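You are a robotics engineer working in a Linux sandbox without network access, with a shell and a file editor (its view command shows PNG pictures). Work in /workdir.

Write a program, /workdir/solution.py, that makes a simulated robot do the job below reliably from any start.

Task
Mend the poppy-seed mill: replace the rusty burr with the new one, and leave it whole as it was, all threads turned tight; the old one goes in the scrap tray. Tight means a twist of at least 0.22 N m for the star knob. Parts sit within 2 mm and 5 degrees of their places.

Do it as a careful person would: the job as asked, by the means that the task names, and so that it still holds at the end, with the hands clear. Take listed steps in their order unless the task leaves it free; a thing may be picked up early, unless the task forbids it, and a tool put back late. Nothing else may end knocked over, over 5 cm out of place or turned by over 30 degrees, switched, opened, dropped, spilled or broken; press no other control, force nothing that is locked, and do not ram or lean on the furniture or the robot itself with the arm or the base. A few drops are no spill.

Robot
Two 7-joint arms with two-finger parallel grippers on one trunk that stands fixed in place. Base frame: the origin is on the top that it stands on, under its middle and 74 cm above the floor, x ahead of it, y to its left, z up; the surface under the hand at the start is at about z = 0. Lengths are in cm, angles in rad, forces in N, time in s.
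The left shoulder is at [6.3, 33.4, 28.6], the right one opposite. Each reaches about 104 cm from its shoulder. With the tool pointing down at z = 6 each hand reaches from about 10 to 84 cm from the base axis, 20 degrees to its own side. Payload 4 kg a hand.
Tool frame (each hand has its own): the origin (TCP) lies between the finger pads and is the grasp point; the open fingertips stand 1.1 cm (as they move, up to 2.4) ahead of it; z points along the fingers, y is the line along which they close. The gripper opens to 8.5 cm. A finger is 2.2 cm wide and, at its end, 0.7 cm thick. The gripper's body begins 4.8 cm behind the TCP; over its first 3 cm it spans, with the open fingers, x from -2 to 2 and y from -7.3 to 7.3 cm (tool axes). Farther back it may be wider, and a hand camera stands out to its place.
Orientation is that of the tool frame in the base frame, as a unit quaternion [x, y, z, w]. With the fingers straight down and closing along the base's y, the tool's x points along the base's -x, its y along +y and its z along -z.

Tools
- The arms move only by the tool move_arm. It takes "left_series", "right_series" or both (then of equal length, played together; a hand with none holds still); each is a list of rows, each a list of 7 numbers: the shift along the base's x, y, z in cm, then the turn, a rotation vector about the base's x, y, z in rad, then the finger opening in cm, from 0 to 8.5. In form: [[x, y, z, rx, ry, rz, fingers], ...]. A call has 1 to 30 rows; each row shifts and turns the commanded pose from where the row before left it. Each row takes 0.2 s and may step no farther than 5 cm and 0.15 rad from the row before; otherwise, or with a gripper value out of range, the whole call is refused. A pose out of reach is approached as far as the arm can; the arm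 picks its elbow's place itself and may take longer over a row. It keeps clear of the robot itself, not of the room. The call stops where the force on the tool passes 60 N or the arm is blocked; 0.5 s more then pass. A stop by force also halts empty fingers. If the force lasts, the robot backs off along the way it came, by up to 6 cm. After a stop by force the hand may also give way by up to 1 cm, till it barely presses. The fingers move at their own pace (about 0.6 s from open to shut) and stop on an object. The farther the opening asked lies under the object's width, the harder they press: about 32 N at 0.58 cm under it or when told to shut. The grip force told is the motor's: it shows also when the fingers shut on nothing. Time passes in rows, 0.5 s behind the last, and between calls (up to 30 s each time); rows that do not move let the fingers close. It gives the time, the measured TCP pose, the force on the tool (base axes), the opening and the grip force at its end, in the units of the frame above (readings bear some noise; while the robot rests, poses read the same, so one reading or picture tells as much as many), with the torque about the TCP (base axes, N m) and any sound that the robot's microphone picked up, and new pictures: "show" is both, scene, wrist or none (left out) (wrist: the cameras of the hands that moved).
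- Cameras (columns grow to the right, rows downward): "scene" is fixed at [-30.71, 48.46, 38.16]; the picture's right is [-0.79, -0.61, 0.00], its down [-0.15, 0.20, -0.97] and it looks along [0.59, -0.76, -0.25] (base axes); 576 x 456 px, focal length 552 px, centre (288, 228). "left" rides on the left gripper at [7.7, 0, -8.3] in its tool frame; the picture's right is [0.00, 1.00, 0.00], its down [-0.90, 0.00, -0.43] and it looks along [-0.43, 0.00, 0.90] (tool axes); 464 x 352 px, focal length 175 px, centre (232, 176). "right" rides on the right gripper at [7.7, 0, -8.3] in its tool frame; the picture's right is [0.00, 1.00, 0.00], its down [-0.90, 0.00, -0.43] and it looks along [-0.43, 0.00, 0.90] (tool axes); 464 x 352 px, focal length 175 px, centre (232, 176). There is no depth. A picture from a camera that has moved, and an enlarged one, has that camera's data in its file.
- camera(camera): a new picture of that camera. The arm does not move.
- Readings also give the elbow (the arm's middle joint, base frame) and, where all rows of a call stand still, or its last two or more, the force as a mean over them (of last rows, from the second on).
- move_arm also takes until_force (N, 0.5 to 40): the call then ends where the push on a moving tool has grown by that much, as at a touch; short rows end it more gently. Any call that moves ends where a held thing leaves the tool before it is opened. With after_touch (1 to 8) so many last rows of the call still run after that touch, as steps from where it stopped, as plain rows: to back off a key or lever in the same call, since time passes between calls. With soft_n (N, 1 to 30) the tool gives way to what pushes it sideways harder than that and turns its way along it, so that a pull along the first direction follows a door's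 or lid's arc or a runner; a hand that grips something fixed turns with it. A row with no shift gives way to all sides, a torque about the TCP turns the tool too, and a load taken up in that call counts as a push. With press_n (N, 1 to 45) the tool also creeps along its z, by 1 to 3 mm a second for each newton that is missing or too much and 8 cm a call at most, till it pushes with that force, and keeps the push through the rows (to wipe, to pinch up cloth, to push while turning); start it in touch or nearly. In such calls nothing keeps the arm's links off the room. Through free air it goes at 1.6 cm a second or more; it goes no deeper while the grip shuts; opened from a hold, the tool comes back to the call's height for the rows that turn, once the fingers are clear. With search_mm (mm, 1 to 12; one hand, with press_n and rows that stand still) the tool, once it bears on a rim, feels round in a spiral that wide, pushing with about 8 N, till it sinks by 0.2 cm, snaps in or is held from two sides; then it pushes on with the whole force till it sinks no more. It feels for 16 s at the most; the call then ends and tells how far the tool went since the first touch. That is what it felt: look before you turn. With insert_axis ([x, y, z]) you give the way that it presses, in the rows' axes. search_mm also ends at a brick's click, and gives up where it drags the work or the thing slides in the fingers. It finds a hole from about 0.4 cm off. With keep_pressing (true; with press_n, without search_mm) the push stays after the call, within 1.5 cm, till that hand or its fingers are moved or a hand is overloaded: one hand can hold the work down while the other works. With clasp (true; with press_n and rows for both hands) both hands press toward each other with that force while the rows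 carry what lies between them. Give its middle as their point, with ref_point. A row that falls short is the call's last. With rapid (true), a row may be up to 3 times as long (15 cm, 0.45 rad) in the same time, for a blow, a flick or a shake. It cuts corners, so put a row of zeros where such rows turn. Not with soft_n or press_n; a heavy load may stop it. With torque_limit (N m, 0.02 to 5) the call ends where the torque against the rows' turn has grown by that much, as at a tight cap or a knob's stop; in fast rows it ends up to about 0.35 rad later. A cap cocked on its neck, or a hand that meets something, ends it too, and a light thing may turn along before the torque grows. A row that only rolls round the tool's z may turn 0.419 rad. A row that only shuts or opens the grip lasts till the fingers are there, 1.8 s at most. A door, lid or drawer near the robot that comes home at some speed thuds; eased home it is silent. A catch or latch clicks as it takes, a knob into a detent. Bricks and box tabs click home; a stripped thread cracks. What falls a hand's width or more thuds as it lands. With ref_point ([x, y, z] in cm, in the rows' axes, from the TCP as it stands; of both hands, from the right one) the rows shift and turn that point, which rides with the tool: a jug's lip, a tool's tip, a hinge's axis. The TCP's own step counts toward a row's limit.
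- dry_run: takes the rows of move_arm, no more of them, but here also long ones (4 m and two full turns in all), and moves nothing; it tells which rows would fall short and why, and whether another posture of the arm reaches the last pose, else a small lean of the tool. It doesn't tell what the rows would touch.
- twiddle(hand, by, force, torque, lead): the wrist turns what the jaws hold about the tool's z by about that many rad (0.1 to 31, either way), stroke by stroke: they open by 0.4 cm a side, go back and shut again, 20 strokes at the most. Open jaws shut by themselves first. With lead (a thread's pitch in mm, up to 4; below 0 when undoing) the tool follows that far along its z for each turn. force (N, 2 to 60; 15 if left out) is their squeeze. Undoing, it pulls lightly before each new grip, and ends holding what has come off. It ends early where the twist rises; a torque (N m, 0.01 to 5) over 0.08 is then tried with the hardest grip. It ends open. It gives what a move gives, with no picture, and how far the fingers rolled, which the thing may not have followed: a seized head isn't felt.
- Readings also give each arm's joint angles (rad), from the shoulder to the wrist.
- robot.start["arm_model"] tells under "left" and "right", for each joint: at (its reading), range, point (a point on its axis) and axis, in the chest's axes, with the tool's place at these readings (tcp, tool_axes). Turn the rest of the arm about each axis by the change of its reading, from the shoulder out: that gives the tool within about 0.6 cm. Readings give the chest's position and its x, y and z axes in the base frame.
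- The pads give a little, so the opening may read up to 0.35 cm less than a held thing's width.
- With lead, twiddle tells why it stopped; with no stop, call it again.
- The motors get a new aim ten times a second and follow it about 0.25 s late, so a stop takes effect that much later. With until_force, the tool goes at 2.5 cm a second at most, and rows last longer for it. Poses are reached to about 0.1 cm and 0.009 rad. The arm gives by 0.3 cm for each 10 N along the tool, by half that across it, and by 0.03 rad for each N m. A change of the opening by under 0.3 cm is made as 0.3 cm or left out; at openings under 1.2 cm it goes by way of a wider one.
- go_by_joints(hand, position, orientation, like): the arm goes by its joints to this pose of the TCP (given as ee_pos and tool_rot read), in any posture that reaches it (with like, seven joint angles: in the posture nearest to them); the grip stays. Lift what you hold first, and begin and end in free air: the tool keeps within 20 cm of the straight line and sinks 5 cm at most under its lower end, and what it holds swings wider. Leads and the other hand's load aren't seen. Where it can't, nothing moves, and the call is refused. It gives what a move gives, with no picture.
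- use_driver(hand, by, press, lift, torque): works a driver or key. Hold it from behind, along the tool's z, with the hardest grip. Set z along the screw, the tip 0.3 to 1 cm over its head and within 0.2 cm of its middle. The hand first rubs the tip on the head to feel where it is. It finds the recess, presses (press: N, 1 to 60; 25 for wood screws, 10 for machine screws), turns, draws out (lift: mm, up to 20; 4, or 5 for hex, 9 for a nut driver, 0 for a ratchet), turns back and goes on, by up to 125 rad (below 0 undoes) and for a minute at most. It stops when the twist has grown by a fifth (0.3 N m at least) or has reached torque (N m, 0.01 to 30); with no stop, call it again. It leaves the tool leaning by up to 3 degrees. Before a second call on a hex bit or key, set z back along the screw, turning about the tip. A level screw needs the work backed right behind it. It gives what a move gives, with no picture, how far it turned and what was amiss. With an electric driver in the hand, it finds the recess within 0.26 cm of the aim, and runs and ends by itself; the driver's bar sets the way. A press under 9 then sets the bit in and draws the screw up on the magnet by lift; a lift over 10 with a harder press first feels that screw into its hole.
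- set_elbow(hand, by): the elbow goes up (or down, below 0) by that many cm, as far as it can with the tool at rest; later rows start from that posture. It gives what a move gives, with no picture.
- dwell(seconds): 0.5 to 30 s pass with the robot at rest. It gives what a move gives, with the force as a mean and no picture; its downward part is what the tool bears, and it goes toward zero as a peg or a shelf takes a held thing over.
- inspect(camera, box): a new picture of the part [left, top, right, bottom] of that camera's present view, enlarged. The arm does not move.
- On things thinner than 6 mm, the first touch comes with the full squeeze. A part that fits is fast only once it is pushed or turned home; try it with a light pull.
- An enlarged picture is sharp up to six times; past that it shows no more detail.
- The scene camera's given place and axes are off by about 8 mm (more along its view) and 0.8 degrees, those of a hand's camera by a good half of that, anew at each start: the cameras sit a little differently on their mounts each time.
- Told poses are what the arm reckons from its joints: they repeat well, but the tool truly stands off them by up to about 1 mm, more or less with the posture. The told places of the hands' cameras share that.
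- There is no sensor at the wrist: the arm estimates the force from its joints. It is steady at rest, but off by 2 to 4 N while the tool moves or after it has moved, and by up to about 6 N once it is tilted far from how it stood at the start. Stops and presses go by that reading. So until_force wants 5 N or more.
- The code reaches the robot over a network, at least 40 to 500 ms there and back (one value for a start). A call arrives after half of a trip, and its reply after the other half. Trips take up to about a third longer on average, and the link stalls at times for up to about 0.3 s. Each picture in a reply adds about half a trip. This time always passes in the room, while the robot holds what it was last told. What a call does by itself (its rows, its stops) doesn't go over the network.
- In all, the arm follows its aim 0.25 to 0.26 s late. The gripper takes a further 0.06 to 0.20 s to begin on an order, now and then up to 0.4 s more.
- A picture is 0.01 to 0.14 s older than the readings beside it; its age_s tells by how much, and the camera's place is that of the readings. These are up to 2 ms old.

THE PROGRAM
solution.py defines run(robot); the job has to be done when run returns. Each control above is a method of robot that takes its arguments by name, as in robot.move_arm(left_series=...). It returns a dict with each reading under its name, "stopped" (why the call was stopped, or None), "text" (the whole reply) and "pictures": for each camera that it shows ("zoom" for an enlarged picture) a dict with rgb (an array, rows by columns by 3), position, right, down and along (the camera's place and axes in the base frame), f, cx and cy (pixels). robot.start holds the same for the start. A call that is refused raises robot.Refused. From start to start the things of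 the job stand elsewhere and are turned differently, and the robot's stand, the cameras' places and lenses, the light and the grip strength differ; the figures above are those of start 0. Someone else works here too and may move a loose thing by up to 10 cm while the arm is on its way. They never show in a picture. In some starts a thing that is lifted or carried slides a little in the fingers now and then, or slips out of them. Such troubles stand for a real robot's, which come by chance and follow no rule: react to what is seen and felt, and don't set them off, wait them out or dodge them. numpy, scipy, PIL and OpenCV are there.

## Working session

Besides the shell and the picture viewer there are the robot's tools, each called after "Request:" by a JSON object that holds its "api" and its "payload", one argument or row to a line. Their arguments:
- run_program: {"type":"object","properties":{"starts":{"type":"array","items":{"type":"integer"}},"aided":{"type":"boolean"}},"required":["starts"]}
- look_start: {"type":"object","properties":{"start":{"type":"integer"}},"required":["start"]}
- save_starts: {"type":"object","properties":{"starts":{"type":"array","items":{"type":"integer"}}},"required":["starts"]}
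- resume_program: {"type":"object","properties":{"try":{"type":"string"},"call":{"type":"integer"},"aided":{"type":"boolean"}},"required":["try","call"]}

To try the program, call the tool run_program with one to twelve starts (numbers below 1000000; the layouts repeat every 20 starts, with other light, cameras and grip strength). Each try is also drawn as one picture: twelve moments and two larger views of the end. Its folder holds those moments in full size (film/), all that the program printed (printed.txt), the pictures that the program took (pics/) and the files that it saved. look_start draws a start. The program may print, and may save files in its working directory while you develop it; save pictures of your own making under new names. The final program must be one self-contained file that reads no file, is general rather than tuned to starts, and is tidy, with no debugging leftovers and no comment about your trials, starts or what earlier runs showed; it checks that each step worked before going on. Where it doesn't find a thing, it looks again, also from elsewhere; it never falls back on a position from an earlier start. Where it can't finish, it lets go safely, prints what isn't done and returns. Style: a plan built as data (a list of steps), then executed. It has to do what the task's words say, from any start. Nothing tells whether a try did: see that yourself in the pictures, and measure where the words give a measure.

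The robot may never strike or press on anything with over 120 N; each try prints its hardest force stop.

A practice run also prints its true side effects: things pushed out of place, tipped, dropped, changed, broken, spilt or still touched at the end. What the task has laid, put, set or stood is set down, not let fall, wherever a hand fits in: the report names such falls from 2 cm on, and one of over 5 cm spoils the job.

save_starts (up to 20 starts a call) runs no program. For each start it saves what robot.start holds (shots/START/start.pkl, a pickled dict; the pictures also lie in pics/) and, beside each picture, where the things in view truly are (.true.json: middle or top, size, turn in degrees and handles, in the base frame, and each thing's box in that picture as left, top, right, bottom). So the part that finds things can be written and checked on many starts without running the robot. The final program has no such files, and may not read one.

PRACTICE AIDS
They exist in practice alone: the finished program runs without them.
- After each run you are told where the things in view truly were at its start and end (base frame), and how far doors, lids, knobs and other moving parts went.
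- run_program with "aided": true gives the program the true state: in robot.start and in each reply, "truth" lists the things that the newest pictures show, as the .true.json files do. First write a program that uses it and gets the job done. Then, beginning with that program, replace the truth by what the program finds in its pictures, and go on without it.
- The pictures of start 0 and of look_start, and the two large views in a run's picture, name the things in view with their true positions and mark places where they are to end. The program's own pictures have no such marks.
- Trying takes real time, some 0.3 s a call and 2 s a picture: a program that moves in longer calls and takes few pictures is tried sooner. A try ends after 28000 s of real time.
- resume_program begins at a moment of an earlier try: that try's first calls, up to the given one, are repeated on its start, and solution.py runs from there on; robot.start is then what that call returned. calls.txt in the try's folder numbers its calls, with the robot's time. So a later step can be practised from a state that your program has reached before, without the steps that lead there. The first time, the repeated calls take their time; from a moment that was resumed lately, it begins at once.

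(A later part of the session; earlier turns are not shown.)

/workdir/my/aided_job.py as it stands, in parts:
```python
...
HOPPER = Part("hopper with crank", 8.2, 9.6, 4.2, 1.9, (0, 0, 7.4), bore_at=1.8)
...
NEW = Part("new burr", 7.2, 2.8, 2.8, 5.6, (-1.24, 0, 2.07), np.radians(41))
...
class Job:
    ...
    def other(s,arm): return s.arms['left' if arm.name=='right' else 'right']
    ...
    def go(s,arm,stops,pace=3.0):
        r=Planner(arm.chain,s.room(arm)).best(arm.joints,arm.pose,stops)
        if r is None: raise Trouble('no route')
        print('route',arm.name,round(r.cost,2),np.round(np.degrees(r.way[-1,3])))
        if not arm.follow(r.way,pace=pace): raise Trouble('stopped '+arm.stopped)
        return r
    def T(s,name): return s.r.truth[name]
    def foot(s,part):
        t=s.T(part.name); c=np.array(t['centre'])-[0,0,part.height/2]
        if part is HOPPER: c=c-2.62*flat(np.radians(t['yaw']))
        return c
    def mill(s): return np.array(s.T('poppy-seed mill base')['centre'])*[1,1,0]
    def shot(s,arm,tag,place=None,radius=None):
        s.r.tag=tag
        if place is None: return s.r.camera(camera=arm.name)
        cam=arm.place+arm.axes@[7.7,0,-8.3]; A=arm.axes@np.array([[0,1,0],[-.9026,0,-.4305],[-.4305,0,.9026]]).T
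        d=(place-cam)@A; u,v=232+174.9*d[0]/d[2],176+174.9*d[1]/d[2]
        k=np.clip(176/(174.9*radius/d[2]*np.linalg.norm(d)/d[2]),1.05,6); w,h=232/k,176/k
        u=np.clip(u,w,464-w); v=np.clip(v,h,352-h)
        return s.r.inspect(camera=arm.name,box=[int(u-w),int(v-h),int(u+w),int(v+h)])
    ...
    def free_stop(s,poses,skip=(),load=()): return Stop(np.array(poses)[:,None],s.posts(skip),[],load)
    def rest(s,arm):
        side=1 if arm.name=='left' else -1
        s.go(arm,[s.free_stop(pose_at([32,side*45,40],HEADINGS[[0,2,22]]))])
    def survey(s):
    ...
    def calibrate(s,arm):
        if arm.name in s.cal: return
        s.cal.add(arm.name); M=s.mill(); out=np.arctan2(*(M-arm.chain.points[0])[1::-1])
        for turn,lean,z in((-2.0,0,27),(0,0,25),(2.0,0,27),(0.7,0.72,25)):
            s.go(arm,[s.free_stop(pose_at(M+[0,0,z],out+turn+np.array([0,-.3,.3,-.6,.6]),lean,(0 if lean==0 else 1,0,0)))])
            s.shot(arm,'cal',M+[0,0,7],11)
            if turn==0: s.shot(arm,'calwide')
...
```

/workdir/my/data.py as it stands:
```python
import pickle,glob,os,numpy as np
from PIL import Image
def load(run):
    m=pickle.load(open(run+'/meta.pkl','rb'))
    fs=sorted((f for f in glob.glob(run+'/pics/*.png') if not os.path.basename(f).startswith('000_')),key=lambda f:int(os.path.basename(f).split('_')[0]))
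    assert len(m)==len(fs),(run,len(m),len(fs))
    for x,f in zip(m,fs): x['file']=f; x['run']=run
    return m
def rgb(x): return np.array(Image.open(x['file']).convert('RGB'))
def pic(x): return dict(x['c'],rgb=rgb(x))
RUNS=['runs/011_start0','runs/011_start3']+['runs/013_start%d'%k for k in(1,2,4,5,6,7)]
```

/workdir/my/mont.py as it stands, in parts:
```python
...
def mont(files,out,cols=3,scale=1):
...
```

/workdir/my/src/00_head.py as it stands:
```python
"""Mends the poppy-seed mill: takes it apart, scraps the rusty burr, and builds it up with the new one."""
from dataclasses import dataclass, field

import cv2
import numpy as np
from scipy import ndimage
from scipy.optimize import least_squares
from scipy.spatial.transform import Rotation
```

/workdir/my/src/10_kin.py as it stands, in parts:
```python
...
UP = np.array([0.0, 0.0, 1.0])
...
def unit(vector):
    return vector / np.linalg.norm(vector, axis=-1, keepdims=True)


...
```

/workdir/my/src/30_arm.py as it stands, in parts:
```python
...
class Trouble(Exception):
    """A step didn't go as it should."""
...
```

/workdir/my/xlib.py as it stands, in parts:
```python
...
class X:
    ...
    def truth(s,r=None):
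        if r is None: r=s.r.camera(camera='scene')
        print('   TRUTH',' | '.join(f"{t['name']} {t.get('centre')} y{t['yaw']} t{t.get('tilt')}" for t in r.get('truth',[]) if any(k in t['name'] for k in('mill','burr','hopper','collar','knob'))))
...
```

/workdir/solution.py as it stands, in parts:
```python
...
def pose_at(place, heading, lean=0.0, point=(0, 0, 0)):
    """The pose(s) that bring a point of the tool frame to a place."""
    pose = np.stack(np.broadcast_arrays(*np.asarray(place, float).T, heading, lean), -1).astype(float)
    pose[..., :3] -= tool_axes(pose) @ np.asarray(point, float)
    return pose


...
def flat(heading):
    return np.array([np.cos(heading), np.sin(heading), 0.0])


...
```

View /tmp/a.png

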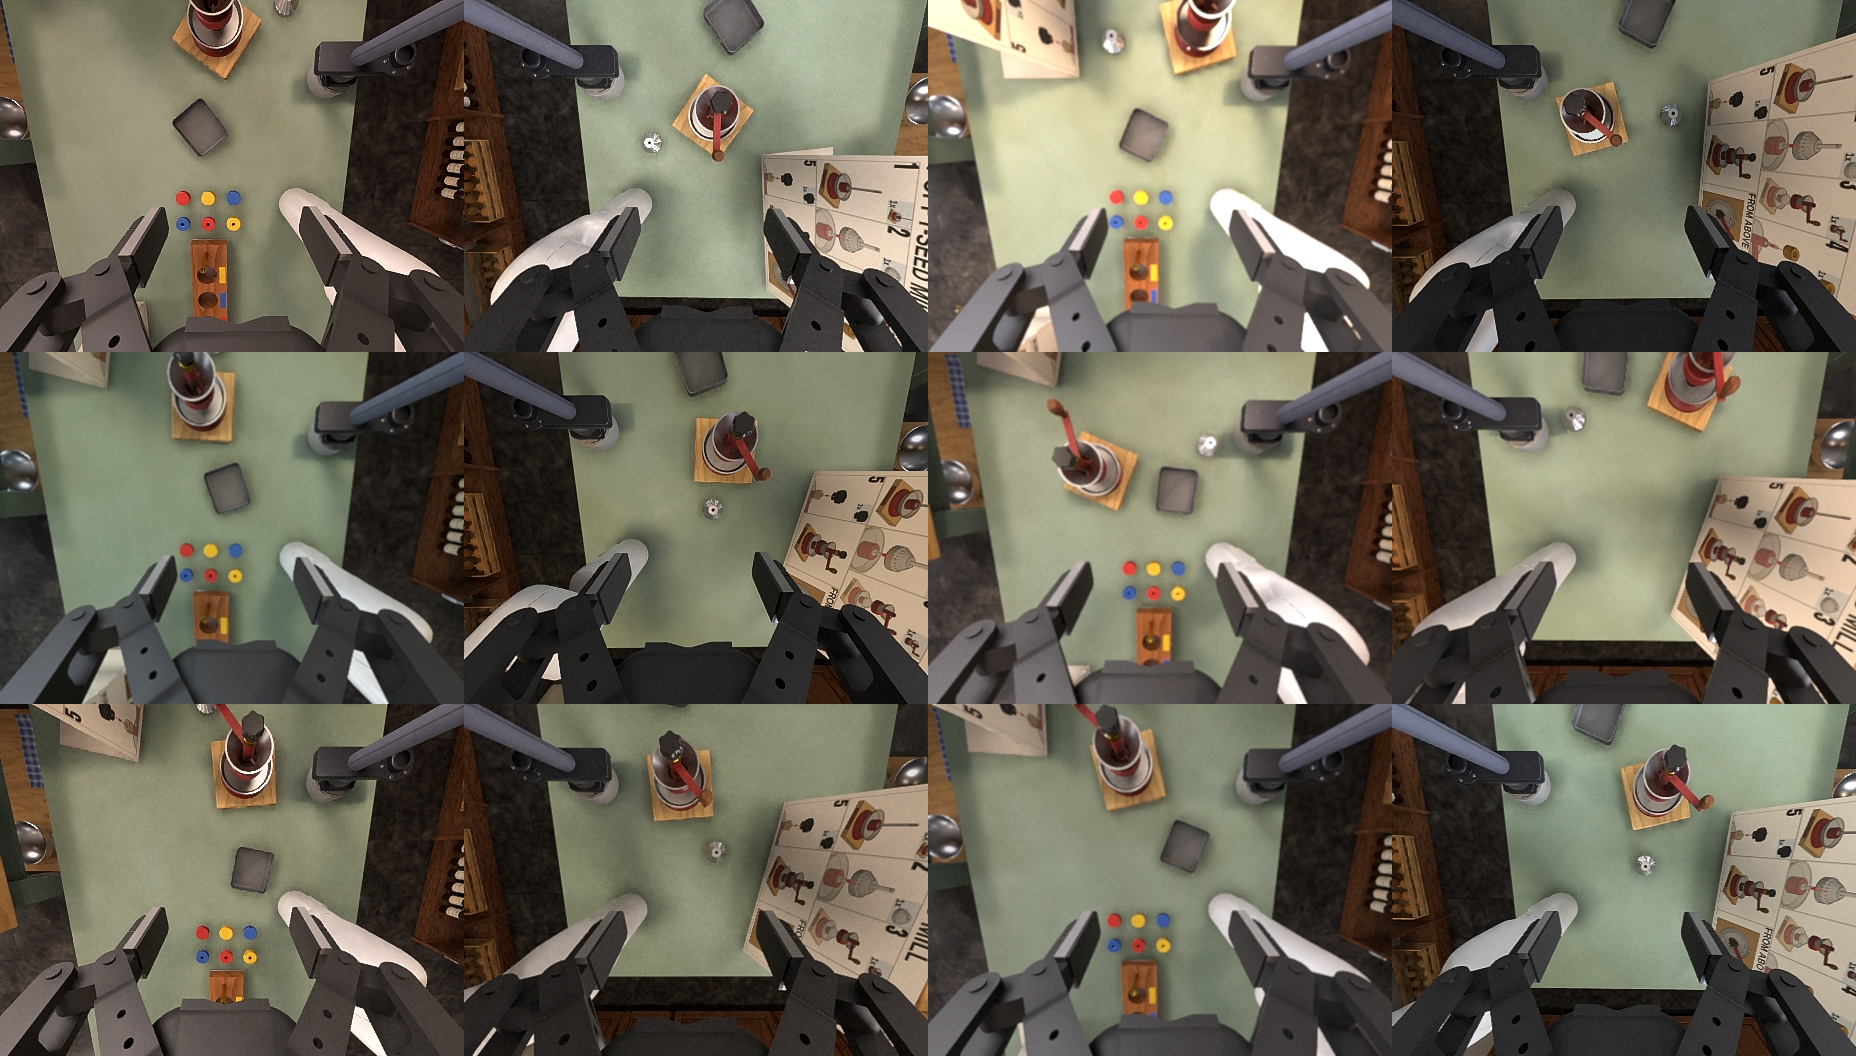

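```bash
cd /workdir; cat > my/exp_side.py <<'E'

def run(robot):
    j=Job(robot); j.survey(); M=j.mill(); arm=j.arms['left']; j.rest(j.arms['right']); j.calibrate(arm)
    c=robot.start['pictures']['scene']
    def zoom(p,k):
        d=p-c['position']; u=c['cx']+c['f']*(d@c['right'])/(d@c['along']); v=c['cy']+c['f']*(d@c['down'])/(d@c['along'])
        robot.tag='scene'; robot.inspect(camera='scene',box=[int(u-288/k),int(v-228/k),int(u+288/k),int(v+228/k)])
    j.rest(arm)
    zoom(M+[0,0,14],6); zoom(M+[0,0,5],5); zoom(j.foot(NEW)+[0,0,1],6)
    for h in(-30,-60,-10):
        h=np.radians(h)
        try:
            j.go(arm,[j.free_stop(pose_at(M+[0,0,10.5]-15*flat(h),h+np.radians([0,5,-5]),np.radians(80)))])
            j.shot(arm,'side',M+[0,0,16],5); j.shot(arm,'side',M+[0,0,9],6); j.shot(arm,'side',M+[0,0,4],9)
            j.shot(arm,'side',M+[0,0,16]+6*flat(np.radians(j.T(HOPPER.name)['yaw'])),5)
        except Trouble as e: print(e)
E
cat > my/dev.py <<'E'

# ================= dev wrapper
import pickle as _pk, builtins as _bi
_LOG=open('log.txt','w') if __name__!='solution_check' else None
def _log(*a): _bi.print(*a,file=_LOG,flush=True)
print=_log
class Logged:
    def __init__(s,r):
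        s._r=r; s.start=r.start; s.Refused=r.Refused; s.truth={}; s.meta=[]; s.tag=''; s.n=0; s._t(r.start); s.last=r.start
    def _t(s,rep):
        for t in rep.get('truth',[]) or []: s.truth[t['name']]=t
    def __getattr__(s,k):
        f=getattr(s._r,k)
        def g(**kw):
            rep=f(**kw); s._t(rep); s.n+=1
            if 'left_ee_pos' in rep: s.last=rep
            for name,p in rep.get('pictures',{}).items():
                s.meta.append(dict(tag=s.tag,n=s.n,cam=kw.get('camera'),truth={t['name']:t for t in rep.get('truth',[]) or []},known=dict(s.truth),c={a:b for a,b in p.items() if a!='rgb'},read={a:b for a,b in s.last.items() if a.startswith(('left','right'))}))
            if k not in('camera','inspect','dry_run'):
                h=kw.get('hand') or ('left' if 'left_series' in kw else 'right')
                o={a:(np.round(b,2).tolist() if a!='hand' and not isinstance(b,str) else b) for a,b in kw.items() if 'series' not in a and a!='hand'}
                ex={a:b for a,b in rep.items() if not(a.startswith(('left','right','chest','stopped')) or a in('clock','text','truth','pictures'))}
                _log(f"  #{s.n} {rep['clock']} {k[:4]} {h[0]} {o or ''} -> {rep[h+'_ee_pos']} F{rep[h+'_ft_force']} Tz{rep[h+'_ft_torque'][2]} w{rep[h+'_gripper_width']}/{rep[h+'_finger_force']:.0f} q{np.round(rep[h+'_joint angles'],1).tolist()} {(rep['stopped'] or '')[:110]} {ex or ''}")
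            return rep
        return g
_run=run
def run(robot):
    r=Logged(robot)
    try: _run(r)
    finally: _pk.dump(r.meta,open('meta.pkl','wb'))
E
cat my/src/{00,10,20,30}*.py my/aided_job.py my/exp_side.py my/dev.py > solution.py
```

```text
(no output)
```

Request:
{"api": "run_program", "payload": {
  "starts": [0],
  "aided": true
}}

```text
start 0: the program ran to its end; ended at 40 s after 25 calls; force stops 0; side effects: none; picture: runs/014_start0/film.png
truly, at the start (base frame, cm): poppy-seed mill base middle [32.5, -15.8, 8.9], turned -94.0 degrees; new burr middle [17.4, -24.9, 1.4], turned -127.0 degrees; hopper with crank middle [33.9, -18.0, 13.0], turned -59.0 degrees; brass collar middle [32.5, -15.8, 16.4], turned -94.0 degrees; star knob middle [32.5, -15.8, 18.2], turned -94.0 degrees; rusty burr middle [32.5, -15.8, 8.6], turned -94.0 degrees; scrap top [23.7, 5.1, 0.4], turned -65.0 degrees; leaflet middle [58.1, -31.1, 13.3], turned -84.0 degrees
truly, at the end (base frame, cm): poppy-seed mill base middle [32.5, -15.8, 8.9], turned -94.0 degrees; new burr middle [17.4, -24.9, 1.4], turned -127.0 degrees; hopper with crank middle [33.9, -18.0, 13.0], turned -59.0 degrees; brass collar middle [32.5, -15.8, 16.4], turned -94.0 degrees; star knob middle [32.5, -15.8, 18.2], turned -94.0 degrees; rusty burr middle [32.5, -15.8, 8.6], turned -94.0 degrees; scrap top [23.7, 5.1, 0.4], turned -65.0 degrees; yeast trial stand middle [30.5, 54.0, 4.9], turned -90.0 degrees; red bung middle [30.5, 33.0, 1.3], turned -90.0 degrees; blue bung middle [37.5, 33.0, 1.3], turned -90.0 degrees; yellow bung middle [23.5, 33.0, 1.3], turned -90.0 degrees; leaflet middle [58.1, -31.1, 13.3], turned -84.0 degrees; yellow airlock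 cap middle [30.5, 26.0, 0.7], turned -90.0 degrees; red airlock cap middle [37.5, 26.0, 0.7], turned -90.0 degrees; blue airlock cap middle [23.5, 26.0, 0.7], turned -90.0 degrees
```

```bash
cd /workdir; grep -c . runs/014_start0/log.txt; grep -v '#' runs/014_start0/log.txt | tail -5; python3 - <<'E'
import sys; sys.path.insert(0,'my')
from data import *; from mont import mont
m=load('runs/014_start0'); fs=[x['file'] for x in m if x['tag'] in('scene','side')]; print(len(fs))
mont(fs[:11],'/tmp/a.png',4,0.85)
E
```

```text
20
route left 0.21 -4.0
route left 0.6 30.0
no route
no route
no route
3
```

View /tmp/a.png

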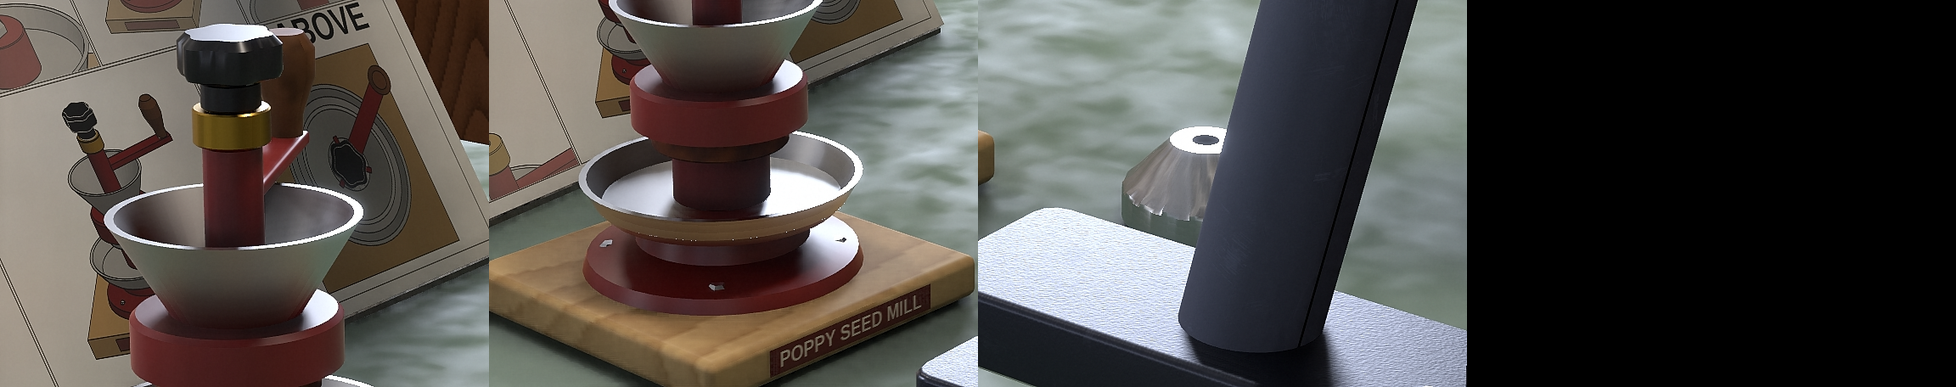

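```bash
cd /workdir; cat > my/src/40_shapes.py <<'E'

# ---------------------------------------------------------------- shapes of the things

@dataclass(frozen=True)
class Frame:
    """Where a thing is: the middle of its underside, and its axes as columns."""

    place: np.ndarray
    axes: np.ndarray

    @staticmethod
    def at(place, heading=0.0, tilt=0.0, spin=0.0):
        return Frame(np.asarray(place, float), Rotation.from_euler("ZYZ", [heading, tilt, spin]).as_matrix())

    @property
    def heading(self):
        return np.arctan2(self.axes[1, 0], self.axes[0, 0])

    @property
    def tilt(self):
        return np.arccos(np.clip(self.axes[2, 2], -1, 1))

    def outer(self, points):
        return np.asarray(points, float) @ self.axes.T + self.place

    def inner(self, points):
        return (points - self.place) @ self.axes

    def times(self, other):
        return Frame(self.outer(other.place), self.axes @ other.axes)

    def inverse(self):
        return Frame(-self.place @ self.axes, self.axes.T)

    def moved(self, shift, turn=(0, 0, 0), about=(0, 0, 0)):
        """Shifted and turned along the base's axes, the turn being about a point of its own."""
        axes = Rotation.from_rotvec(turn).as_matrix() @ self.axes
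        return Frame(self.place + shift + (self.axes - axes) @ about, axes)


def ring(radius, z, lobes=0.0, x=0.0):
    """A closed round edge; `lobes` is the depth of six notches in it."""
    angle = np.linspace(0, 2 * np.pi, 61)
    radius = radius - lobes * np.sin(3 * angle) ** 2
    return np.column_stack([x + radius * np.cos(angle), radius * np.sin(angle), z + 0 * angle])


def line(start, end, count=16):
    return np.linspace(start, end, count + 1)


def square(half_x, half_y, z, corner):
    """The four straight edges of a rectangle with rounded corners."""
    return ([line((s * half_x, corner - half_y, z), (s * half_x, half_y - corner, z)) for s in (-1, 1)]
            + [line((corner - half_x, s * half_y, z), (half_x - corner, s * half_y, z)) for s in (-1, 1)])


class Shape:
    """A solid of turned sections (colour, outline in radius and z) and blocks (colour, low, high corner),
    with the edges that show in a picture."""

    CELL = 0.04

    def __init__(self, sections=(), blocks=(), edges=(), period=0.0):
        self.blocks = [(colour, np.array(low), np.array(high)) for colour, low, high in blocks]
        self.period = period
        self.edge_points = np.concatenate([(edge[1:] + edge[:-1]) / 2 for edge in edges])
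        self.edge_ways = np.concatenate([unit(edge[1:] - edge[:-1]) for edge in edges])
        self.walls = np.array([[*a, *b] for _, outline in sections for a, b in zip(outline, outline[1:])
                               if abs(a[1] - b[1]) > 0.7]).reshape(-1, 4)
        self.filled = np.zeros((500, 200), np.uint8)
        for _, outline in sections:
            cv2.fillPoly(self.filled, [np.round(np.array(outline) / self.CELL).astype(np.int32)], 1)
        self.filled = cv2.erode(self.filled, np.ones((3, 3), np.uint8))
        self.filled[0] = 0
        self.skin, self.colours = self.paint(sections)
        self.middle = np.array([0, 0, self.skin[:, 2].max() / 2])
        self.reach = np.linalg.norm(self.skin - self.middle, axis=1).max()

    def paint(self, sections, count=900):
        """Points strewn evenly over the surface, and their colours."""
        random = np.random.default_rng(0)
        faces = []
        for colour, outline in sections:
            for a, b in zip(np.array(outline), np.array(outline[1:])):
                radius, z = (a + random.random((count, 1)) * (b - a)).T
                angle = random.random(count) * 2 * np.pi
                points = np.column_stack([radius * np.cos(angle), radius * np.sin(angle), z])
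                faces.append((np.pi * (a[0] + b[0]) * np.linalg.norm(b - a), colour, points))
        for colour, low, high in self.blocks:
            for axis in range(3):
                points = low + random.random((count, 3)) * (high - low)
                points[:, axis] = random.choice([low[axis], high[axis]], count)
                faces.append((2 * np.prod(np.delete(high - low, axis)), colour, points))
        total = sum(area for area, _, _ in faces)
        faces = [(colour, points[:int(count * area / total) + 1]) for area, colour, points in faces]
        return np.concatenate([p for _, p in faces]), np.concatenate([[c] * len(p) for c, p in faces])

    def contains(self, points):
        row = np.clip(points[..., 2] / self.CELL + 0.5, 0, self.filled.shape[0] - 1).astype(int)
        column = np.minimum(np.hypot(points[..., 0], points[..., 1]) / self.CELL + 0.5, self.filled.shape[1] - 1)
        inside = self.filled[row, column.astype(int)] > 0
        for _, low, high in self.blocks:
            inside |= ((points > low + self.CELL) & (points < high - self.CELL)).all(-1)
        return inside

    def hides(self, points, eye):
        """Which points it hides from an eye; all in its own frame."""
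        way = unit(eye - points)
        ahead = ((self.middle - points) * way).sum(1)
        miss = ((self.middle - points) ** 2).sum(1) - ahead ** 2
        near = (miss < self.reach ** 2) & (ahead > -self.reach)
        half = np.sqrt(self.reach ** 2 - miss[near])
        last = np.minimum(ahead[near] + half, np.linalg.norm(eye - points[near], axis=1))
        steps = np.linspace(np.maximum(ahead[near] - half, 0.1), last, int(self.reach * 14), axis=1)
        hidden = np.zeros(len(points), bool)
        hidden[near] = self.contains(points[near, None] + steps[..., None] * way[near, None]).any(1)
        return hidden

    def contour(self, eye):
        """Points and directions of its edges, and of the outlines of its round walls as an eye sees them."""
        points, ways = [self.edge_points], [self.edge_ways]
        for r0, z0, r1, z1 in self.walls:
            cosine = (r0 + (r1 - r0) * (eye[2] - z0) / (z1 - z0)) / (np.hypot(*eye[:2]) + 1e-6)
            for side in (-1, 1) if abs(cosine) < 0.9 else ():
                out = flat(np.arctan2(eye[1], eye[0]) + side * np.arccos(cosine))
                edge = line(r0 * out + z0 * UP, r1 * out + z1 * UP, 7)[1:-1]
                points.append(edge)
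                ways.append(np.tile(unit(edge[1] - edge[0]), (len(edge), 1)))
        return np.concatenate(points), np.concatenate(ways)
E
cat > my/src/41_models.py <<'E'


def burr_shape(colour):
    return Shape(
        sections=[(colour, [(0.45, 0), (2.8, 0), (2.8, 1.0), (1.1, 2.8), (0.45, 2.8)])],
        edges=[ring(1.1, 2.8), ring(0.45, 2.8), ring(2.8, 1.0), ring(2.8, 0)])


MILL_SHAPE = Shape(
    sections=[("red", [(0, 1.9), (5.7, 1.9), (5.6, 2.4), (3.6, 2.8), (3.6, 4.0), (0, 4.0)]),
              ("steel", [(0, 4.2), (5.2, 4.2), (5.9, 5.7), (5.6, 5.7), (5.0, 4.6), (0, 4.6)]),
              ("red", [(0, 4.6), (2.0, 4.6), (2.0, 7.2), (0, 7.2)]),
              ("steel", [(0, 7.2), (0.4, 7.2), (0.4, 17.7), (0.3, 17.8), (0, 17.8)])],
    blocks=[("wood", (-7.5, -7.5, 0.2), (7.5, 7.5, 1.8))],
    edges=[ring(5.9, 5.7), ring(5.6, 5.7), ring(5.0, 4.6), ring(2.0, 7.2), ring(0.3, 17.8), *square(7.5, 7.5, 1.7, 0.8)],
    period=np.pi / 2)
HOPPER_SHAPE = Shape(
    sections=[("red", [(2.9, 0), (3.55, 0), (3.55, 2.0), (2.3, 2.2), (1.8, 2.2), (2.9, 0)]),
              ("steel", [(1.9, 2.2), (2.3, 2.2), (4.2, 5.0), (3.95, 5.0), (1.9, 2.2)]),
              ("red", [(0.45, 1.8), (0.95, 1.8), (0.95, 7.6), (0.45, 7.6)])],
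    blocks=[("red", (0.9, -0.6, 6.0), (9.3, 0.6, 6.4)), ("wood", (7.6, -0.9, 6.4), (9.4, 0.9, 9.6))],
    edges=[ring(4.2, 5.0), ring(3.95, 5.0), ring(0.95, 7.6), ring(0.45, 7.6), ring(3.55, 0),
           line((1.5, 0.6, 6.4), (7, 0.6, 6.4)), line((1.5, -0.6, 6.4), (7, -0.6, 6.4))],
    period=2 * np.pi)
COLLAR_SHAPE = Shape(
    sections=[("brass", [(0.45, 0), (1.3, 0), (1.3, 1.2), (0.45, 1.2)])],
    edges=[ring(1.3, 1.15), ring(0.47, 1.2), ring(1.3, 0.05), ring(0.47, 0)])
KNOB_SHAPE = Shape(
    sections=[("black", [(0.4, 0), (0.95, 0), (0.95, 1.0), (1.4, 1.0), (1.4, 2.5), (0, 2.5)])],
    edges=[ring(1.7, 2.3, 0.23), ring(1.7, 1.2, 0.23), ring(0.95, 0)],
    period=np.pi / 3)
TRAY_SHAPE = Shape(
    blocks=[("grey", (-5.75, -5.0, 0), (5.75, 5.0, 0.4))],
    edges=square(5.75, 5.0, 2.2, 1.3),
    period=np.pi)
NEW_SHAPE, OLD_SHAPE = burr_shape("steel"), burr_shape("rust")
E
cat > my/src/50_view.py <<'E'

# ---------------------------------------------------------------- pictures

class View:
    """A picture, and its camera in the base frame."""

    def __init__(self, picture, mount, tint, blockers):
        self.rgb = picture["rgb"].astype(np.float32) * tint
        self.told = Frame(np.array(picture["position"]), np.array([picture[k] for k in ("right", "down", "along")]).T)
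        self.focal, self.centre = picture["f"], np.array([picture["cx"], picture["cy"]]) - 0.5
        self.size = np.array(self.rgb.shape[1::-1])
        self.blockers = blockers
        self.remount(mount)

    def remount(self, mount):
        """Corrects the camera's told place by a shift and a turn along its own axes."""
        self.camera = self.told.times(Frame(mount[:3], Rotation.from_rotvec(mount[3:]).as_matrix()))

    def pixels(self, points):
        seen = self.camera.inner(points)
        return self.centre + self.focal * seen[..., :2] / np.maximum(seen[..., 2:], 0.1)

    def scale(self, points):
        """Pixels for each cm at these points."""
        return self.focal / np.maximum(self.camera.inner(points)[..., 2], 0.1)

    def covers(self, pixels, margin=3):
        return ((pixels > margin) & (pixels < self.size - 1 - margin)).all(-1)

    def shows(self, points, solids=()):
        """Which points lie in the picture with nothing known in front of them."""
        shown = self.covers(self.pixels(points))
        for shape, frame in (*solids, *self.blockers):
            shown[shown] = ~shape.hides(frame.inner(points[shown]), frame.inner(self.camera.place))
        return shown

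    def contour(self, solids):
        """The edges of solids that should show: points, and their normals in the picture."""
        points, ways = [], []
        for shape, frame in solids:
            own_points, own_ways = shape.contour(frame.inner(self.camera.place))
            points.append(frame.outer(own_points))
            ways.append(own_ways @ frame.axes.T)
        points, ways = np.concatenate(points), np.concatenate(ways)
        shown = self.shows(points, solids)
        along = self.pixels(points[shown] + 0.01 * ways[shown]) - self.pixels(points[shown])
        return points[shown], unit(along[:, ::-1] * (1, -1) + 1e-9)

    @staticmethod
    def sample(image, pixels):
        """Values of an image at a two-dimensional array of pixels."""
        return cv2.remap(image, pixels.astype(np.float32), None, cv2.INTER_LINEAR, borderMode=cv2.BORDER_REPLICATE)
E
cat > my/vt.py <<'E'
import sys,glob; sys.path.insert(0,'/workdir/my')
from data import *
_src=''.join(open(f).read() for f in sorted(glob.glob('/workdir/my/src/[0-5]*.py')))
open('/tmp/lib_now.py','w').write(_src); sys.path.insert(0,'/tmp')
from lib_now import *
SH={'poppy-seed mill base':MILL_SHAPE,'new burr':NEW_SHAPE,'rusty burr':OLD_SHAPE,'hopper with crank':HOPPER_SHAPE,'brass collar':COLLAR_SHAPE,'star knob':KNOB_SHAPE,'scrap tray':TRAY_SHAPE}
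HT={'poppy-seed mill base':17.8,'new burr':2.8,'rusty burr':2.8,'hopper with crank':9.6,'brass collar':1.2,'star knob':2.5,'scrap tray':2.2}
def tframe(t):
    n=t['name']; c=np.array(t['centre'],float)-[0,0,HT[n]/2]; y=np.radians(t['yaw'])
    if n.startswith('hopper'): c=c-2.62*flat(y)
    if n.startswith('star'): c[2]-=0.0
    return Frame.at(c,y)
def tsolids(x): return {n:(SH[n],tframe(t)) for n,t in x['truth'].items() if n in SH}
def draw(view,solids,k=2,col=(0,255,0),img=None):
    if img is None: img=cv2.resize(np.clip(view.rgb,0,255).astype(np.uint8),None,fx=k,fy=k,interpolation=cv2.INTER_CUBIC)
    p,n=view.contour(solids)
    for u in (view.pixels(p)+0.5)*k-0.5: cv2.circle(img,tuple(np.round(u*16).astype(int).tolist()),16,col,-1,cv2.LINE_AA,4)
    return img
def grid(imgs,out,cols=4,scale=1):
    h=max(i.shape[0] for i in imgs); w=max(i.shape[1] for i in imgs); rows=(len(imgs)+cols-1)//cols
    W=np.zeros((rows*h,cols*w,3),np.uint8)
    for k,i in enumerate(imgs): W[k//cols*h:k//cols*h+i.shape[0],k%cols*w:k%cols*w+i.shape[1]]=i
    if scale!=1: W=cv2.resize(W,None,fx=scale,fy=scale,interpolation=cv2.INTER_AREA)
    Image.fromarray(W).save(out)
E
python3 - <<'E'
import sys; sys.path.insert(0,'my')
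from vt import *
m=load('runs/014_start0'); ims=[]
S=[x for x in m if x['tag']=='scene']
shift={0:None}
for x in S[:2]:
    v=View(pic(x),np.zeros(6),1,[]); so=tsolids(dict(truth=x['known']))
    # align by hand: knob top centre
    ims.append((v,so))
v,so=ims[0]; print(v.pixels(so['star knob'][1].outer([0,0,2.5])), v.scale(so['star knob'][1].place))
best=np.zeros(6)
u=v.pixels(so['star knob'][1].outer([0,0,2.5])); tgt=np.array([271,41.]); d=(u-tgt)/v.scale(so['star knob'][1].place); best[:2]=d
out=[]
for v,so in ims:
    v.remount(best); out.append(draw(v,[s for n,s in so.items() if n not in('new burr','scrap tray')],k=1.7))
grid(out,'/tmp/a.png',2)
E
```

```text
[287.55646631  37.01446856] 36.03557301322352
```

View /tmp/a.png

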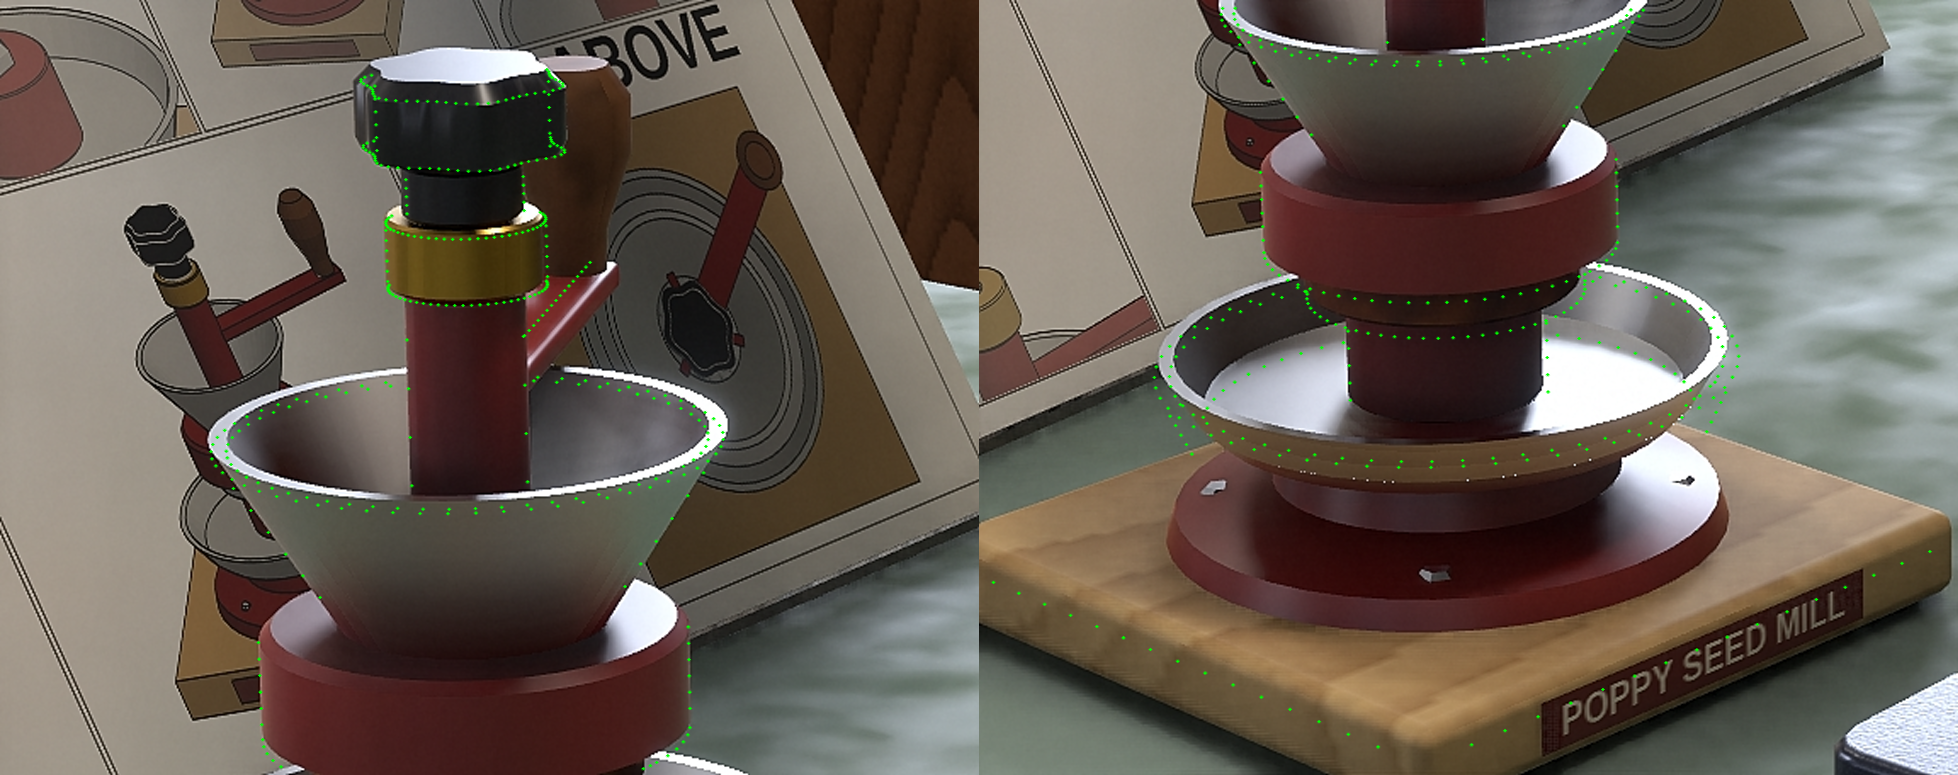

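```bash
cd /workdir; python3 - <<'E'
s=open('my/src/40_shapes.py').read()
s=s.replace("""        self.edge_points = np.concatenate([(edge[1:] + edge[:-1]) / 2 for edge in edges])
        self.edge_ways = np.concatenate([unit(edge[1:] - edge[:-1]) for edge in edges])
""","""        self.edges = list(edges)
""")
s=s.replace("""        self.middle = np.array([0, 0, self.skin[:, 2].max() / 2])
""","""        self.middle = (self.skin.min(0) + self.skin.max(0)) / 2
""")
s=s.replace("""        points, ways = [self.edge_points], [self.edge_ways]
""","""        edges = list(self.edges)
""")
s=s.replace("""                edge = line(r0 * out + z0 * UP, r1 * out + z1 * UP, 7)[1:-1]
                points.append(edge)
                ways.append(np.tile(unit(edge[1] - edge[0]), (len(edge), 1)))
        return np.concatenate(points), np.concatenate(ways)
""","""                edges.append(line(r0 * out + z0 * UP, r1 * out + z1 * UP, 7)[1:-1])
        return (np.concatenate([edge[1:-1] for edge in edges]),
                np.concatenate([unit(edge[2:] - edge[:-2]) for edge in edges]))
""")
s=s.replace("""def ring(radius, z, lobes=0.0, x=0.0):
    \"\"\"A closed round edge; `lobes` is the depth of six notches in it.\"\"\"
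    angle = np.linspace(0, 2 * np.pi, 61)""","""def ring(radius, z, lobes=0.0):
    \"\"\"A closed round edge; `lobes` is the depth of six notches in it.\"\"\"
    angle = np.arange(62) * np.pi / 30""").replace("x + radius * np.cos","radius * np.cos")
s=s.replace("np.linspace(start, end, count + 1)","np.linspace(start, end, count + 2)").replace("z1 * UP, 7)[1:-1])","z1 * UP, 5))")
open('my/src/40_shapes.py','w').write(s)
E
cat >> my/src/50_view.py <<'E'

    @cached_property
    def smooth(self):
        return cv2.GaussianBlur(self.rgb, (0, 0), 0.8)

    @cached_property
    def grain(self):
        """The direction of edges (cosine and sine of twice its angle), fading where they are faint."""
        light = self.smooth.mean(2, keepdims=True) + 25
        across, down = (cv2.Scharr(self.smooth, -1, *order, scale=1 / 32) / light for order in ((1, 0), (0, 1)))
        xx, yy, xy = (across ** 2).sum(2), (down ** 2).sum(2), (across * down).sum(2)
        strongest = cv2.dilate(xx + yy, np.ones((5, 5))) + FAINT_EDGE ** 2
        return np.dstack([xx - yy, 2 * xy]) / strongest[..., None]

    def edges_near(self, pixels, normals, spread):
        """How far along its normal the best edge lies from each pixel, and how clear it is (0 to 1)."""
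        steps = np.arange(-(count := int(5 * spread) + 6), count + 1) / 2
        profile = self.sample(self.smooth, pixels[:, None] + steps[:, None] * normals[:, None])
        slope = np.linalg.norm(ndimage.gaussian_filter1d(profile, 1.2, axis=1, order=1), axis=2) * 2
        clear = slope / (profile.mean(2) + 25)
        peak = (slope[:, 1:-1] > slope[:, :-2]) & (slope[:, 1:-1] >= slope[:, 2:])
        best = (peak * np.sqrt(clear[:, 1:-1]) * np.exp(-0.5 * (steps[1:-1] / spread) ** 2)).argmax(1) + 1
        rows = np.arange(len(pixels))
        before, at, after = (slope[rows, best + k] for k in (-1, 0, 1))
        offsets = steps[best] + np.clip((after - before) / (4 * at - 2 * before - 2 * after + 1e-6), -1, 1) / 2
        return offsets, peak[rows, best - 1] * clear[rows, best] ** 2 / (clear[rows, best] ** 2 + FAINT_EDGE ** 2)
E
sed -i 's/^class View:/FAINT_EDGE = 0.035  # change of colour for each pixel, as a share of the brightness\n\n\nclass View:/' my/src/50_view.py
sed -i 's/^from dataclasses import dataclass, field/from dataclasses import dataclass, field\nfrom functools import cached_property/' my/src/00_head.py
cat > my/src/52_fit.py <<'E'

# ---------------------------------------------------------------- fitting shapes to pictures
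# A body is a list of (shape, frame) that stand together, the frames being relative to the body's.

def placed(body, frame):
    return [(shape, frame.times(own)) for shape, own in body]


class Match:
    """The edges found in a view near where a body's edges should show."""

    WORTH = 25  # how many independent measurements they count as

    def __init__(self, view, body, frame, spread):
        points, self.normals = view.contour(placed(body, frame))
        if len(points) < 20:
            raise Trouble("too little of it shows")
        self.view, self.points = view, frame.inner(points)
        pixels, scale = view.pixels(points), view.scale(points)
        spread = max(spread * np.median(scale), 1.2)
        self.offsets, self.clear = view.edges_near(pixels, self.normals, spread)
        self.found = pixels + self.offsets[:, None] * self.normals
        self.noise = np.hypot(0.4, 0.025 * scale)
        self.outlier = np.maximum(0.6 * spread, self.noise)

    def misfits(self, frame):
        gaps = ((self.view.pixels(frame.outer(self.points)) - self.found) * self.normals).sum(1)
        return np.arctan(gaps / self.outlier) * self.outlier / self.noise * np.sqrt(self.clear * self.WORTH / len(gaps))

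    @property
    def quality(self):
        return np.mean(self.clear * np.exp(-0.5 * (self.offsets / (2 * self.noise)) ** 2))


def refine(view, body, start, leeway, expected=None, spread=0.3):
    """The frame near `start` at which the body's edges fit best, and how well (0 to 1).

    `leeway` tells how far it may plausibly be from the expected frame: along and about the base's axes.
    """
    expected, leeway, about = expected or start, np.maximum(leeway, 1e-5), body[0][0].middle * UP
    change = np.concatenate([start.outer(about) - expected.outer(about),
                             Rotation.from_matrix(start.axes @ expected.axes.T).as_rotvec()]) / leeway

    def frame_of(change):
        return expected.moved(*np.split(change * leeway, 2), about)

    for share in (1, 0.6, 0.35, 0.2, 0.2):
        match = Match(view, body, frame_of(change), spread * share)
        change = least_squares(lambda c: np.concatenate([match.misfits(frame_of(c)), c]), change, max_nfev=8).x
    return frame_of(change), Match(view, body, frame_of(change), 0.06).quality


def scan(view, body, frame, shifts, blur):
    """How well the body's edges line up with the picture's for each shift of its frame."""
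    points, normals = view.contour(placed(body, frame))
    if len(points) < 20:
        return np.zeros(len(shifts))
    grain = cv2.GaussianBlur(view.grain, (0, 0), max(blur * np.median(view.scale(points)), 0.5))
    twice = np.column_stack([normals[:, 0] ** 2 - normals[:, 1] ** 2, 2 * normals[:, 0] * normals[:, 1]])
    pixels = view.pixels(points + shifts[:, None])
    return ((view.sample(grain, pixels) * twice).sum(2) * view.covers(pixels)).mean(1)


def level_shifts(reach, step):
    across = np.arange(-round(reach / step), round(reach / step) + 1) * step
    return np.stack(np.meshgrid(across, across, [0.0]), -1).reshape(-1, 3)


def calibrate(views, body, frames):
    """The mount of a hand's camera that makes several views of one upright body agree."""
    leeway = np.array([0.5] * 3 + [0.01] * 3 + [1.0, 1.0, 0.1] + [0.05] * (3 * len(views)))
    start = Frame.at(np.mean([frame.place for frame in frames], 0) * (1, 1, 0), frames[0].heading)

    def frames_of(change):
        change = change * leeway
        for view in views:
            view.remount(change[:6])
        return [start.moved(sway + (*change[6:8], 0), UP * change[8]) for sway in change[9:].reshape(-1, 3)]

    def misfits(change):
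        return np.concatenate([match.misfits(frame) for match, frame in zip(matches, frames_of(change))] + [change])

    change = np.zeros(len(leeway))
    for spread in (0.1, 0.1, 0.06):
        matches = [Match(view, body, frame, spread) for view, frame in zip(views, frames)]
        for match in matches:
            match.outlier = match.outlier * (1 if change.any() else 10)
        change = least_squares(misfits, change, max_nfev=10).x
        frames = frames_of(change)
    return change[:6] * leeway[:6], min(Match(view, body, frame, 0.06).quality for view, frame in zip(views, frames))
E
python3 - <<'E'
s=open('/workdir/my/src/41_models.py').read()
s=s.replace("ring(5.9, 5.7), ring(5.6, 5.7), ring(5.0, 4.6), ring(2.0, 7.2), ring(0.3, 17.8), *square(7.5, 7.5, 1.7, 0.8)","ring(5.8, 6.1), ring(5.5, 6.1), ring(4.85, 5.1), ring(2.0, 7.2), ring(0.3, 17.8), *square(7.45, 7.45, 2.1, 0.8)")
s=s.replace("[(0, 4.2), (5.2, 4.2), (5.9, 5.7), (5.6, 5.7), (5.0, 4.6), (0, 4.6)]","[(0, 4.8), (5.0, 4.8), (5.8, 6.1), (5.5, 6.1), (4.85, 5.1), (0, 5.1)]").replace("[(0, 4.6), (2.0, 4.6)","[(0, 5.1), (2.0, 5.1)")
s=s.replace("[(0, 1.9), (5.7, 1.9), (5.6, 2.4), (3.6, 2.8), (3.6, 4.0), (0, 4.0)]","[(0, 2.3), (5.7, 2.3), (5.6, 2.9), (3.6, 3.2), (3.6, 4.8), (0, 4.8)]").replace("(-7.5, -7.5, 0.2), (7.5, 7.5, 1.8)","(-7.4, -7.4, 0.4), (7.4, 7.4, 2.1)")
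s=s.replace("ring(4.2, 5.0), ring(3.95, 5.0)","ring(4.2, 5.15), ring(3.95, 5.15)").replace("(4.2, 5.0), (3.95, 5.0)","(4.2, 5.15), (3.95, 5.15)").replace("6.4)","6.3)")
s=s.replace("ring(1.7, 2.3, 0.23), ring(1.7, 1.2, 0.23), ring(0.95, 0)","ring(1.5, 2.5, 0.2), ring(1.7, 2.25, 0.23), ring(1.7, 1.2, 0.23), ring(1.0, 0)")
s+='''

def hand_shape(width):
    """The parts of a gripper that its camera sees, in the tool frame."""
    blocks = [("grey", (-2.4, -4.5, -7), (2.4, 4.5, -4.6))]
    for reach, thickness, back, front in ((1.25, 1.0, -1.8, tip_ahead(width) + 0.1), (1.5, 2.2, -3, tip_ahead(width) - 1.6),
                                          (2.2, 5.0, -6, tip_ahead(width) - 3.6)):
        blocks += [("grey", (-reach, width / 2 - 0.1, back), (reach, width / 2 + thickness, front)),
                   ("grey", (-reach, -width / 2 - thickness, back), (reach, 0.1 - width / 2, front))]
    return Shape(blocks=blocks)


def tip_ahead(width):
    """How far the fingertips stand ahead of the TCP at an opening."""
    return np.interp(width, (0, 3.4, 5.6, 8.5), (2.4, 2.2, 1.9, 1.1))
'''
open('/workdir/my/src/41_models.py','w').write(s)
E
cat >> my/vt.py <<'E'
ID=Frame.at((0,0,0))
CAM=Frame(np.array([7.7,0,-8.3]),np.array([[0,1,0],[-.9026,0,-.4305],[-.4305,0,.9026]]).T)
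def toolframe(x):
    c=x['c']; cam=Frame(np.array(c['position']),np.array([c['right'],c['down'],c['along']]).T)
    return cam.times(CAM.inverse())
def millbody(x,T=None):
    T=T or x['truth']; so={n:(SH[n],tframe(t)) for n,t in T.items() if n in SH}
    if 'poppy-seed mill base' not in so: return None,None
    M=so['poppy-seed mill base'][1]; body=[(MILL_SHAPE,ID)]
    SEAT={'star knob':17,'brass collar':15.8,'hopper with crank':8.2,'rusty burr':7.2,'new burr':7.2}
    for n,z in SEAT.items():
        if n in so and np.linalg.norm(so[n][1].place-M.place-[0,0,z])<0.25: body.append((SH[n],Frame.at((0,0,z),so[n][1].heading-M.heading)))
    return body,M
E
cat > my/t_cal.py <<'E'
from vt import *
import time
out=[]; mounts={}
for r in RUNS:
    m=load(r)
    for hand in('left','right'):
        xs=[x for x in m if x['tag']=='cal' and x['cam']==hand]
        if len(xs)<3: continue
        t0=time.time(); T={}
        for x in xs: T.update(x['truth'])
        body,M=millbody(None,T); views=[]; fr=[]; q=[]
        for x in xs:
            v=View(pic(x),np.zeros(6),1,[(hand_shape(8.5),toolframe(x))]); sh=level_shifts(1.5,0.1)
            f=M.moved(sh[scan(v,body,M,sh,0.05).argmax()])
            f,qq=refine(v,body,f,[1,1,.6,.01,.01,.02]); views.append(v); fr.append(f); q.append(qq)
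        mt,qq=calibrate(views,body,fr); mounts[r,hand]=mt
        res=[refine(v,body,M,[1,1,0,0,0,.02],spread=0.15) for v in views]
        print(r[5:],hand,len(body),np.round(q,2),'mount',np.round(mt[:3],2),np.round(np.degrees(mt[3:]),2),round(qq,2),'err',np.round([f.place[:2]-M.place[:2] for f,_ in res],2).tolist(),round(time.time()-t0,1))
        if len(out)<8 and r in RUNS[1:3]: out+=[draw(v,placed(body,f)) for v,(f,_) in zip(views,res)][1::2]
pickle.dump(mounts,open('/tmp/mounts.pkl','wb'))
grid(out[:4],'/tmp/a.png',2)
E
cd my; ln -sfn ../runs runs; python3 t_cal.py
```

```text
011_start0 left 5 [0.62 0.66 0.66 0.54] mount [ 0.5  -0.02  0.33] [-0.35  0.18 -0.2 ] 0.57 err [[0.01, 0.08], [0.03, 0.06], [0.0, 0.08], [-0.01, 0.07]] 3.2
011_start3 left 1 [0.88 0.88 0.89 0.86] mount [-0.15 -0.27  0.37] [-0.29  0.2   0.14] 0.85 err [[-0.01, 0.01], [-0.01, -0.02], [0.04, 0.03], [-0.08, -0.04]] 1.4
011_start3 right 5 [0.68 0.7  0.69 0.63] mount [ 0.13  0.27 -0.69] [ 0.32 -0.07 -0.23] 0.62 err [[-0.07, -0.08], [-0.02, -0.06], [-0.06, -0.08], [-0.05, -0.08]] 3.0
013_start1 left 5 [0.63 0.7  0.68 0.56] mount [-0.14  0.22  0.63] [-0.1   0.21  0.5 ] 0.58 err [[-0.09, -0.05], [-0.08, -0.04], [-0.09, -0.05], [-0.11, -0.07]] 3.0
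013_start2 left 5 [0.55 0.6  0.61 0.59] mount [-0.49 -0.08 -0.4 ] [-0.12 -0.58 -0.4 ] 0.54 err [[-0.08, 0.01], [-0.13, 0.02], [-0.09, -0.01], [-0.03, 0.04]] 3.0
013_start4 left 5 [0.62 0.65 0.66 0.6 ] mount [-0.09  0.11 -0.81] [ 0.04 -0.63 -0.31] 0.59 err [[-0.03, -0.06], [-0.06, -0.07], [-0.03, -0.07], [-0.06, -0.04]] 3.0
013_start5 left 5 [0.59 0.64 0.62 0.56] mount [ 0.33 -0.12 -0.16] [ 0.1  -0.06 -0.35] 0.55 err [[-0.01, -0.01], [0.02, -0.01], [0.02, -0.02], [-0.02, -0.0]] 3.0
013_start6 left 5 [0.64 0.69 0.69 0.6 ] mount [ 0.21  0.26 -0.24] [-0.35  0.03 -0.27] 0.62 err [[-0.02, -0.0], [-0.05, -0.02], [-0.04, -0.02], [-0.05, 0.01]] 3.1
013_start7 left 5 [0.59 0.63 0.63 0.59] mount [-0.22  0.23  0.32] [ 0.28 -0.13  0.31] 0.59 err [[-0.05, -0.07], [-0.06, -0.09], [-0.02, -0.05], [-0.08, -0.1]] 3.1
013_start7 right 2 [0.78 0.79 0.82 0.82] mount [ 0.26 -0.19 -0.55] [-0.56 -0.31 -0.37] 0.76 err [[-0.01, -0.09], [-0.0, -0.08], [-0.04, -0.05], [0.03, -0.14]] 1.9
```

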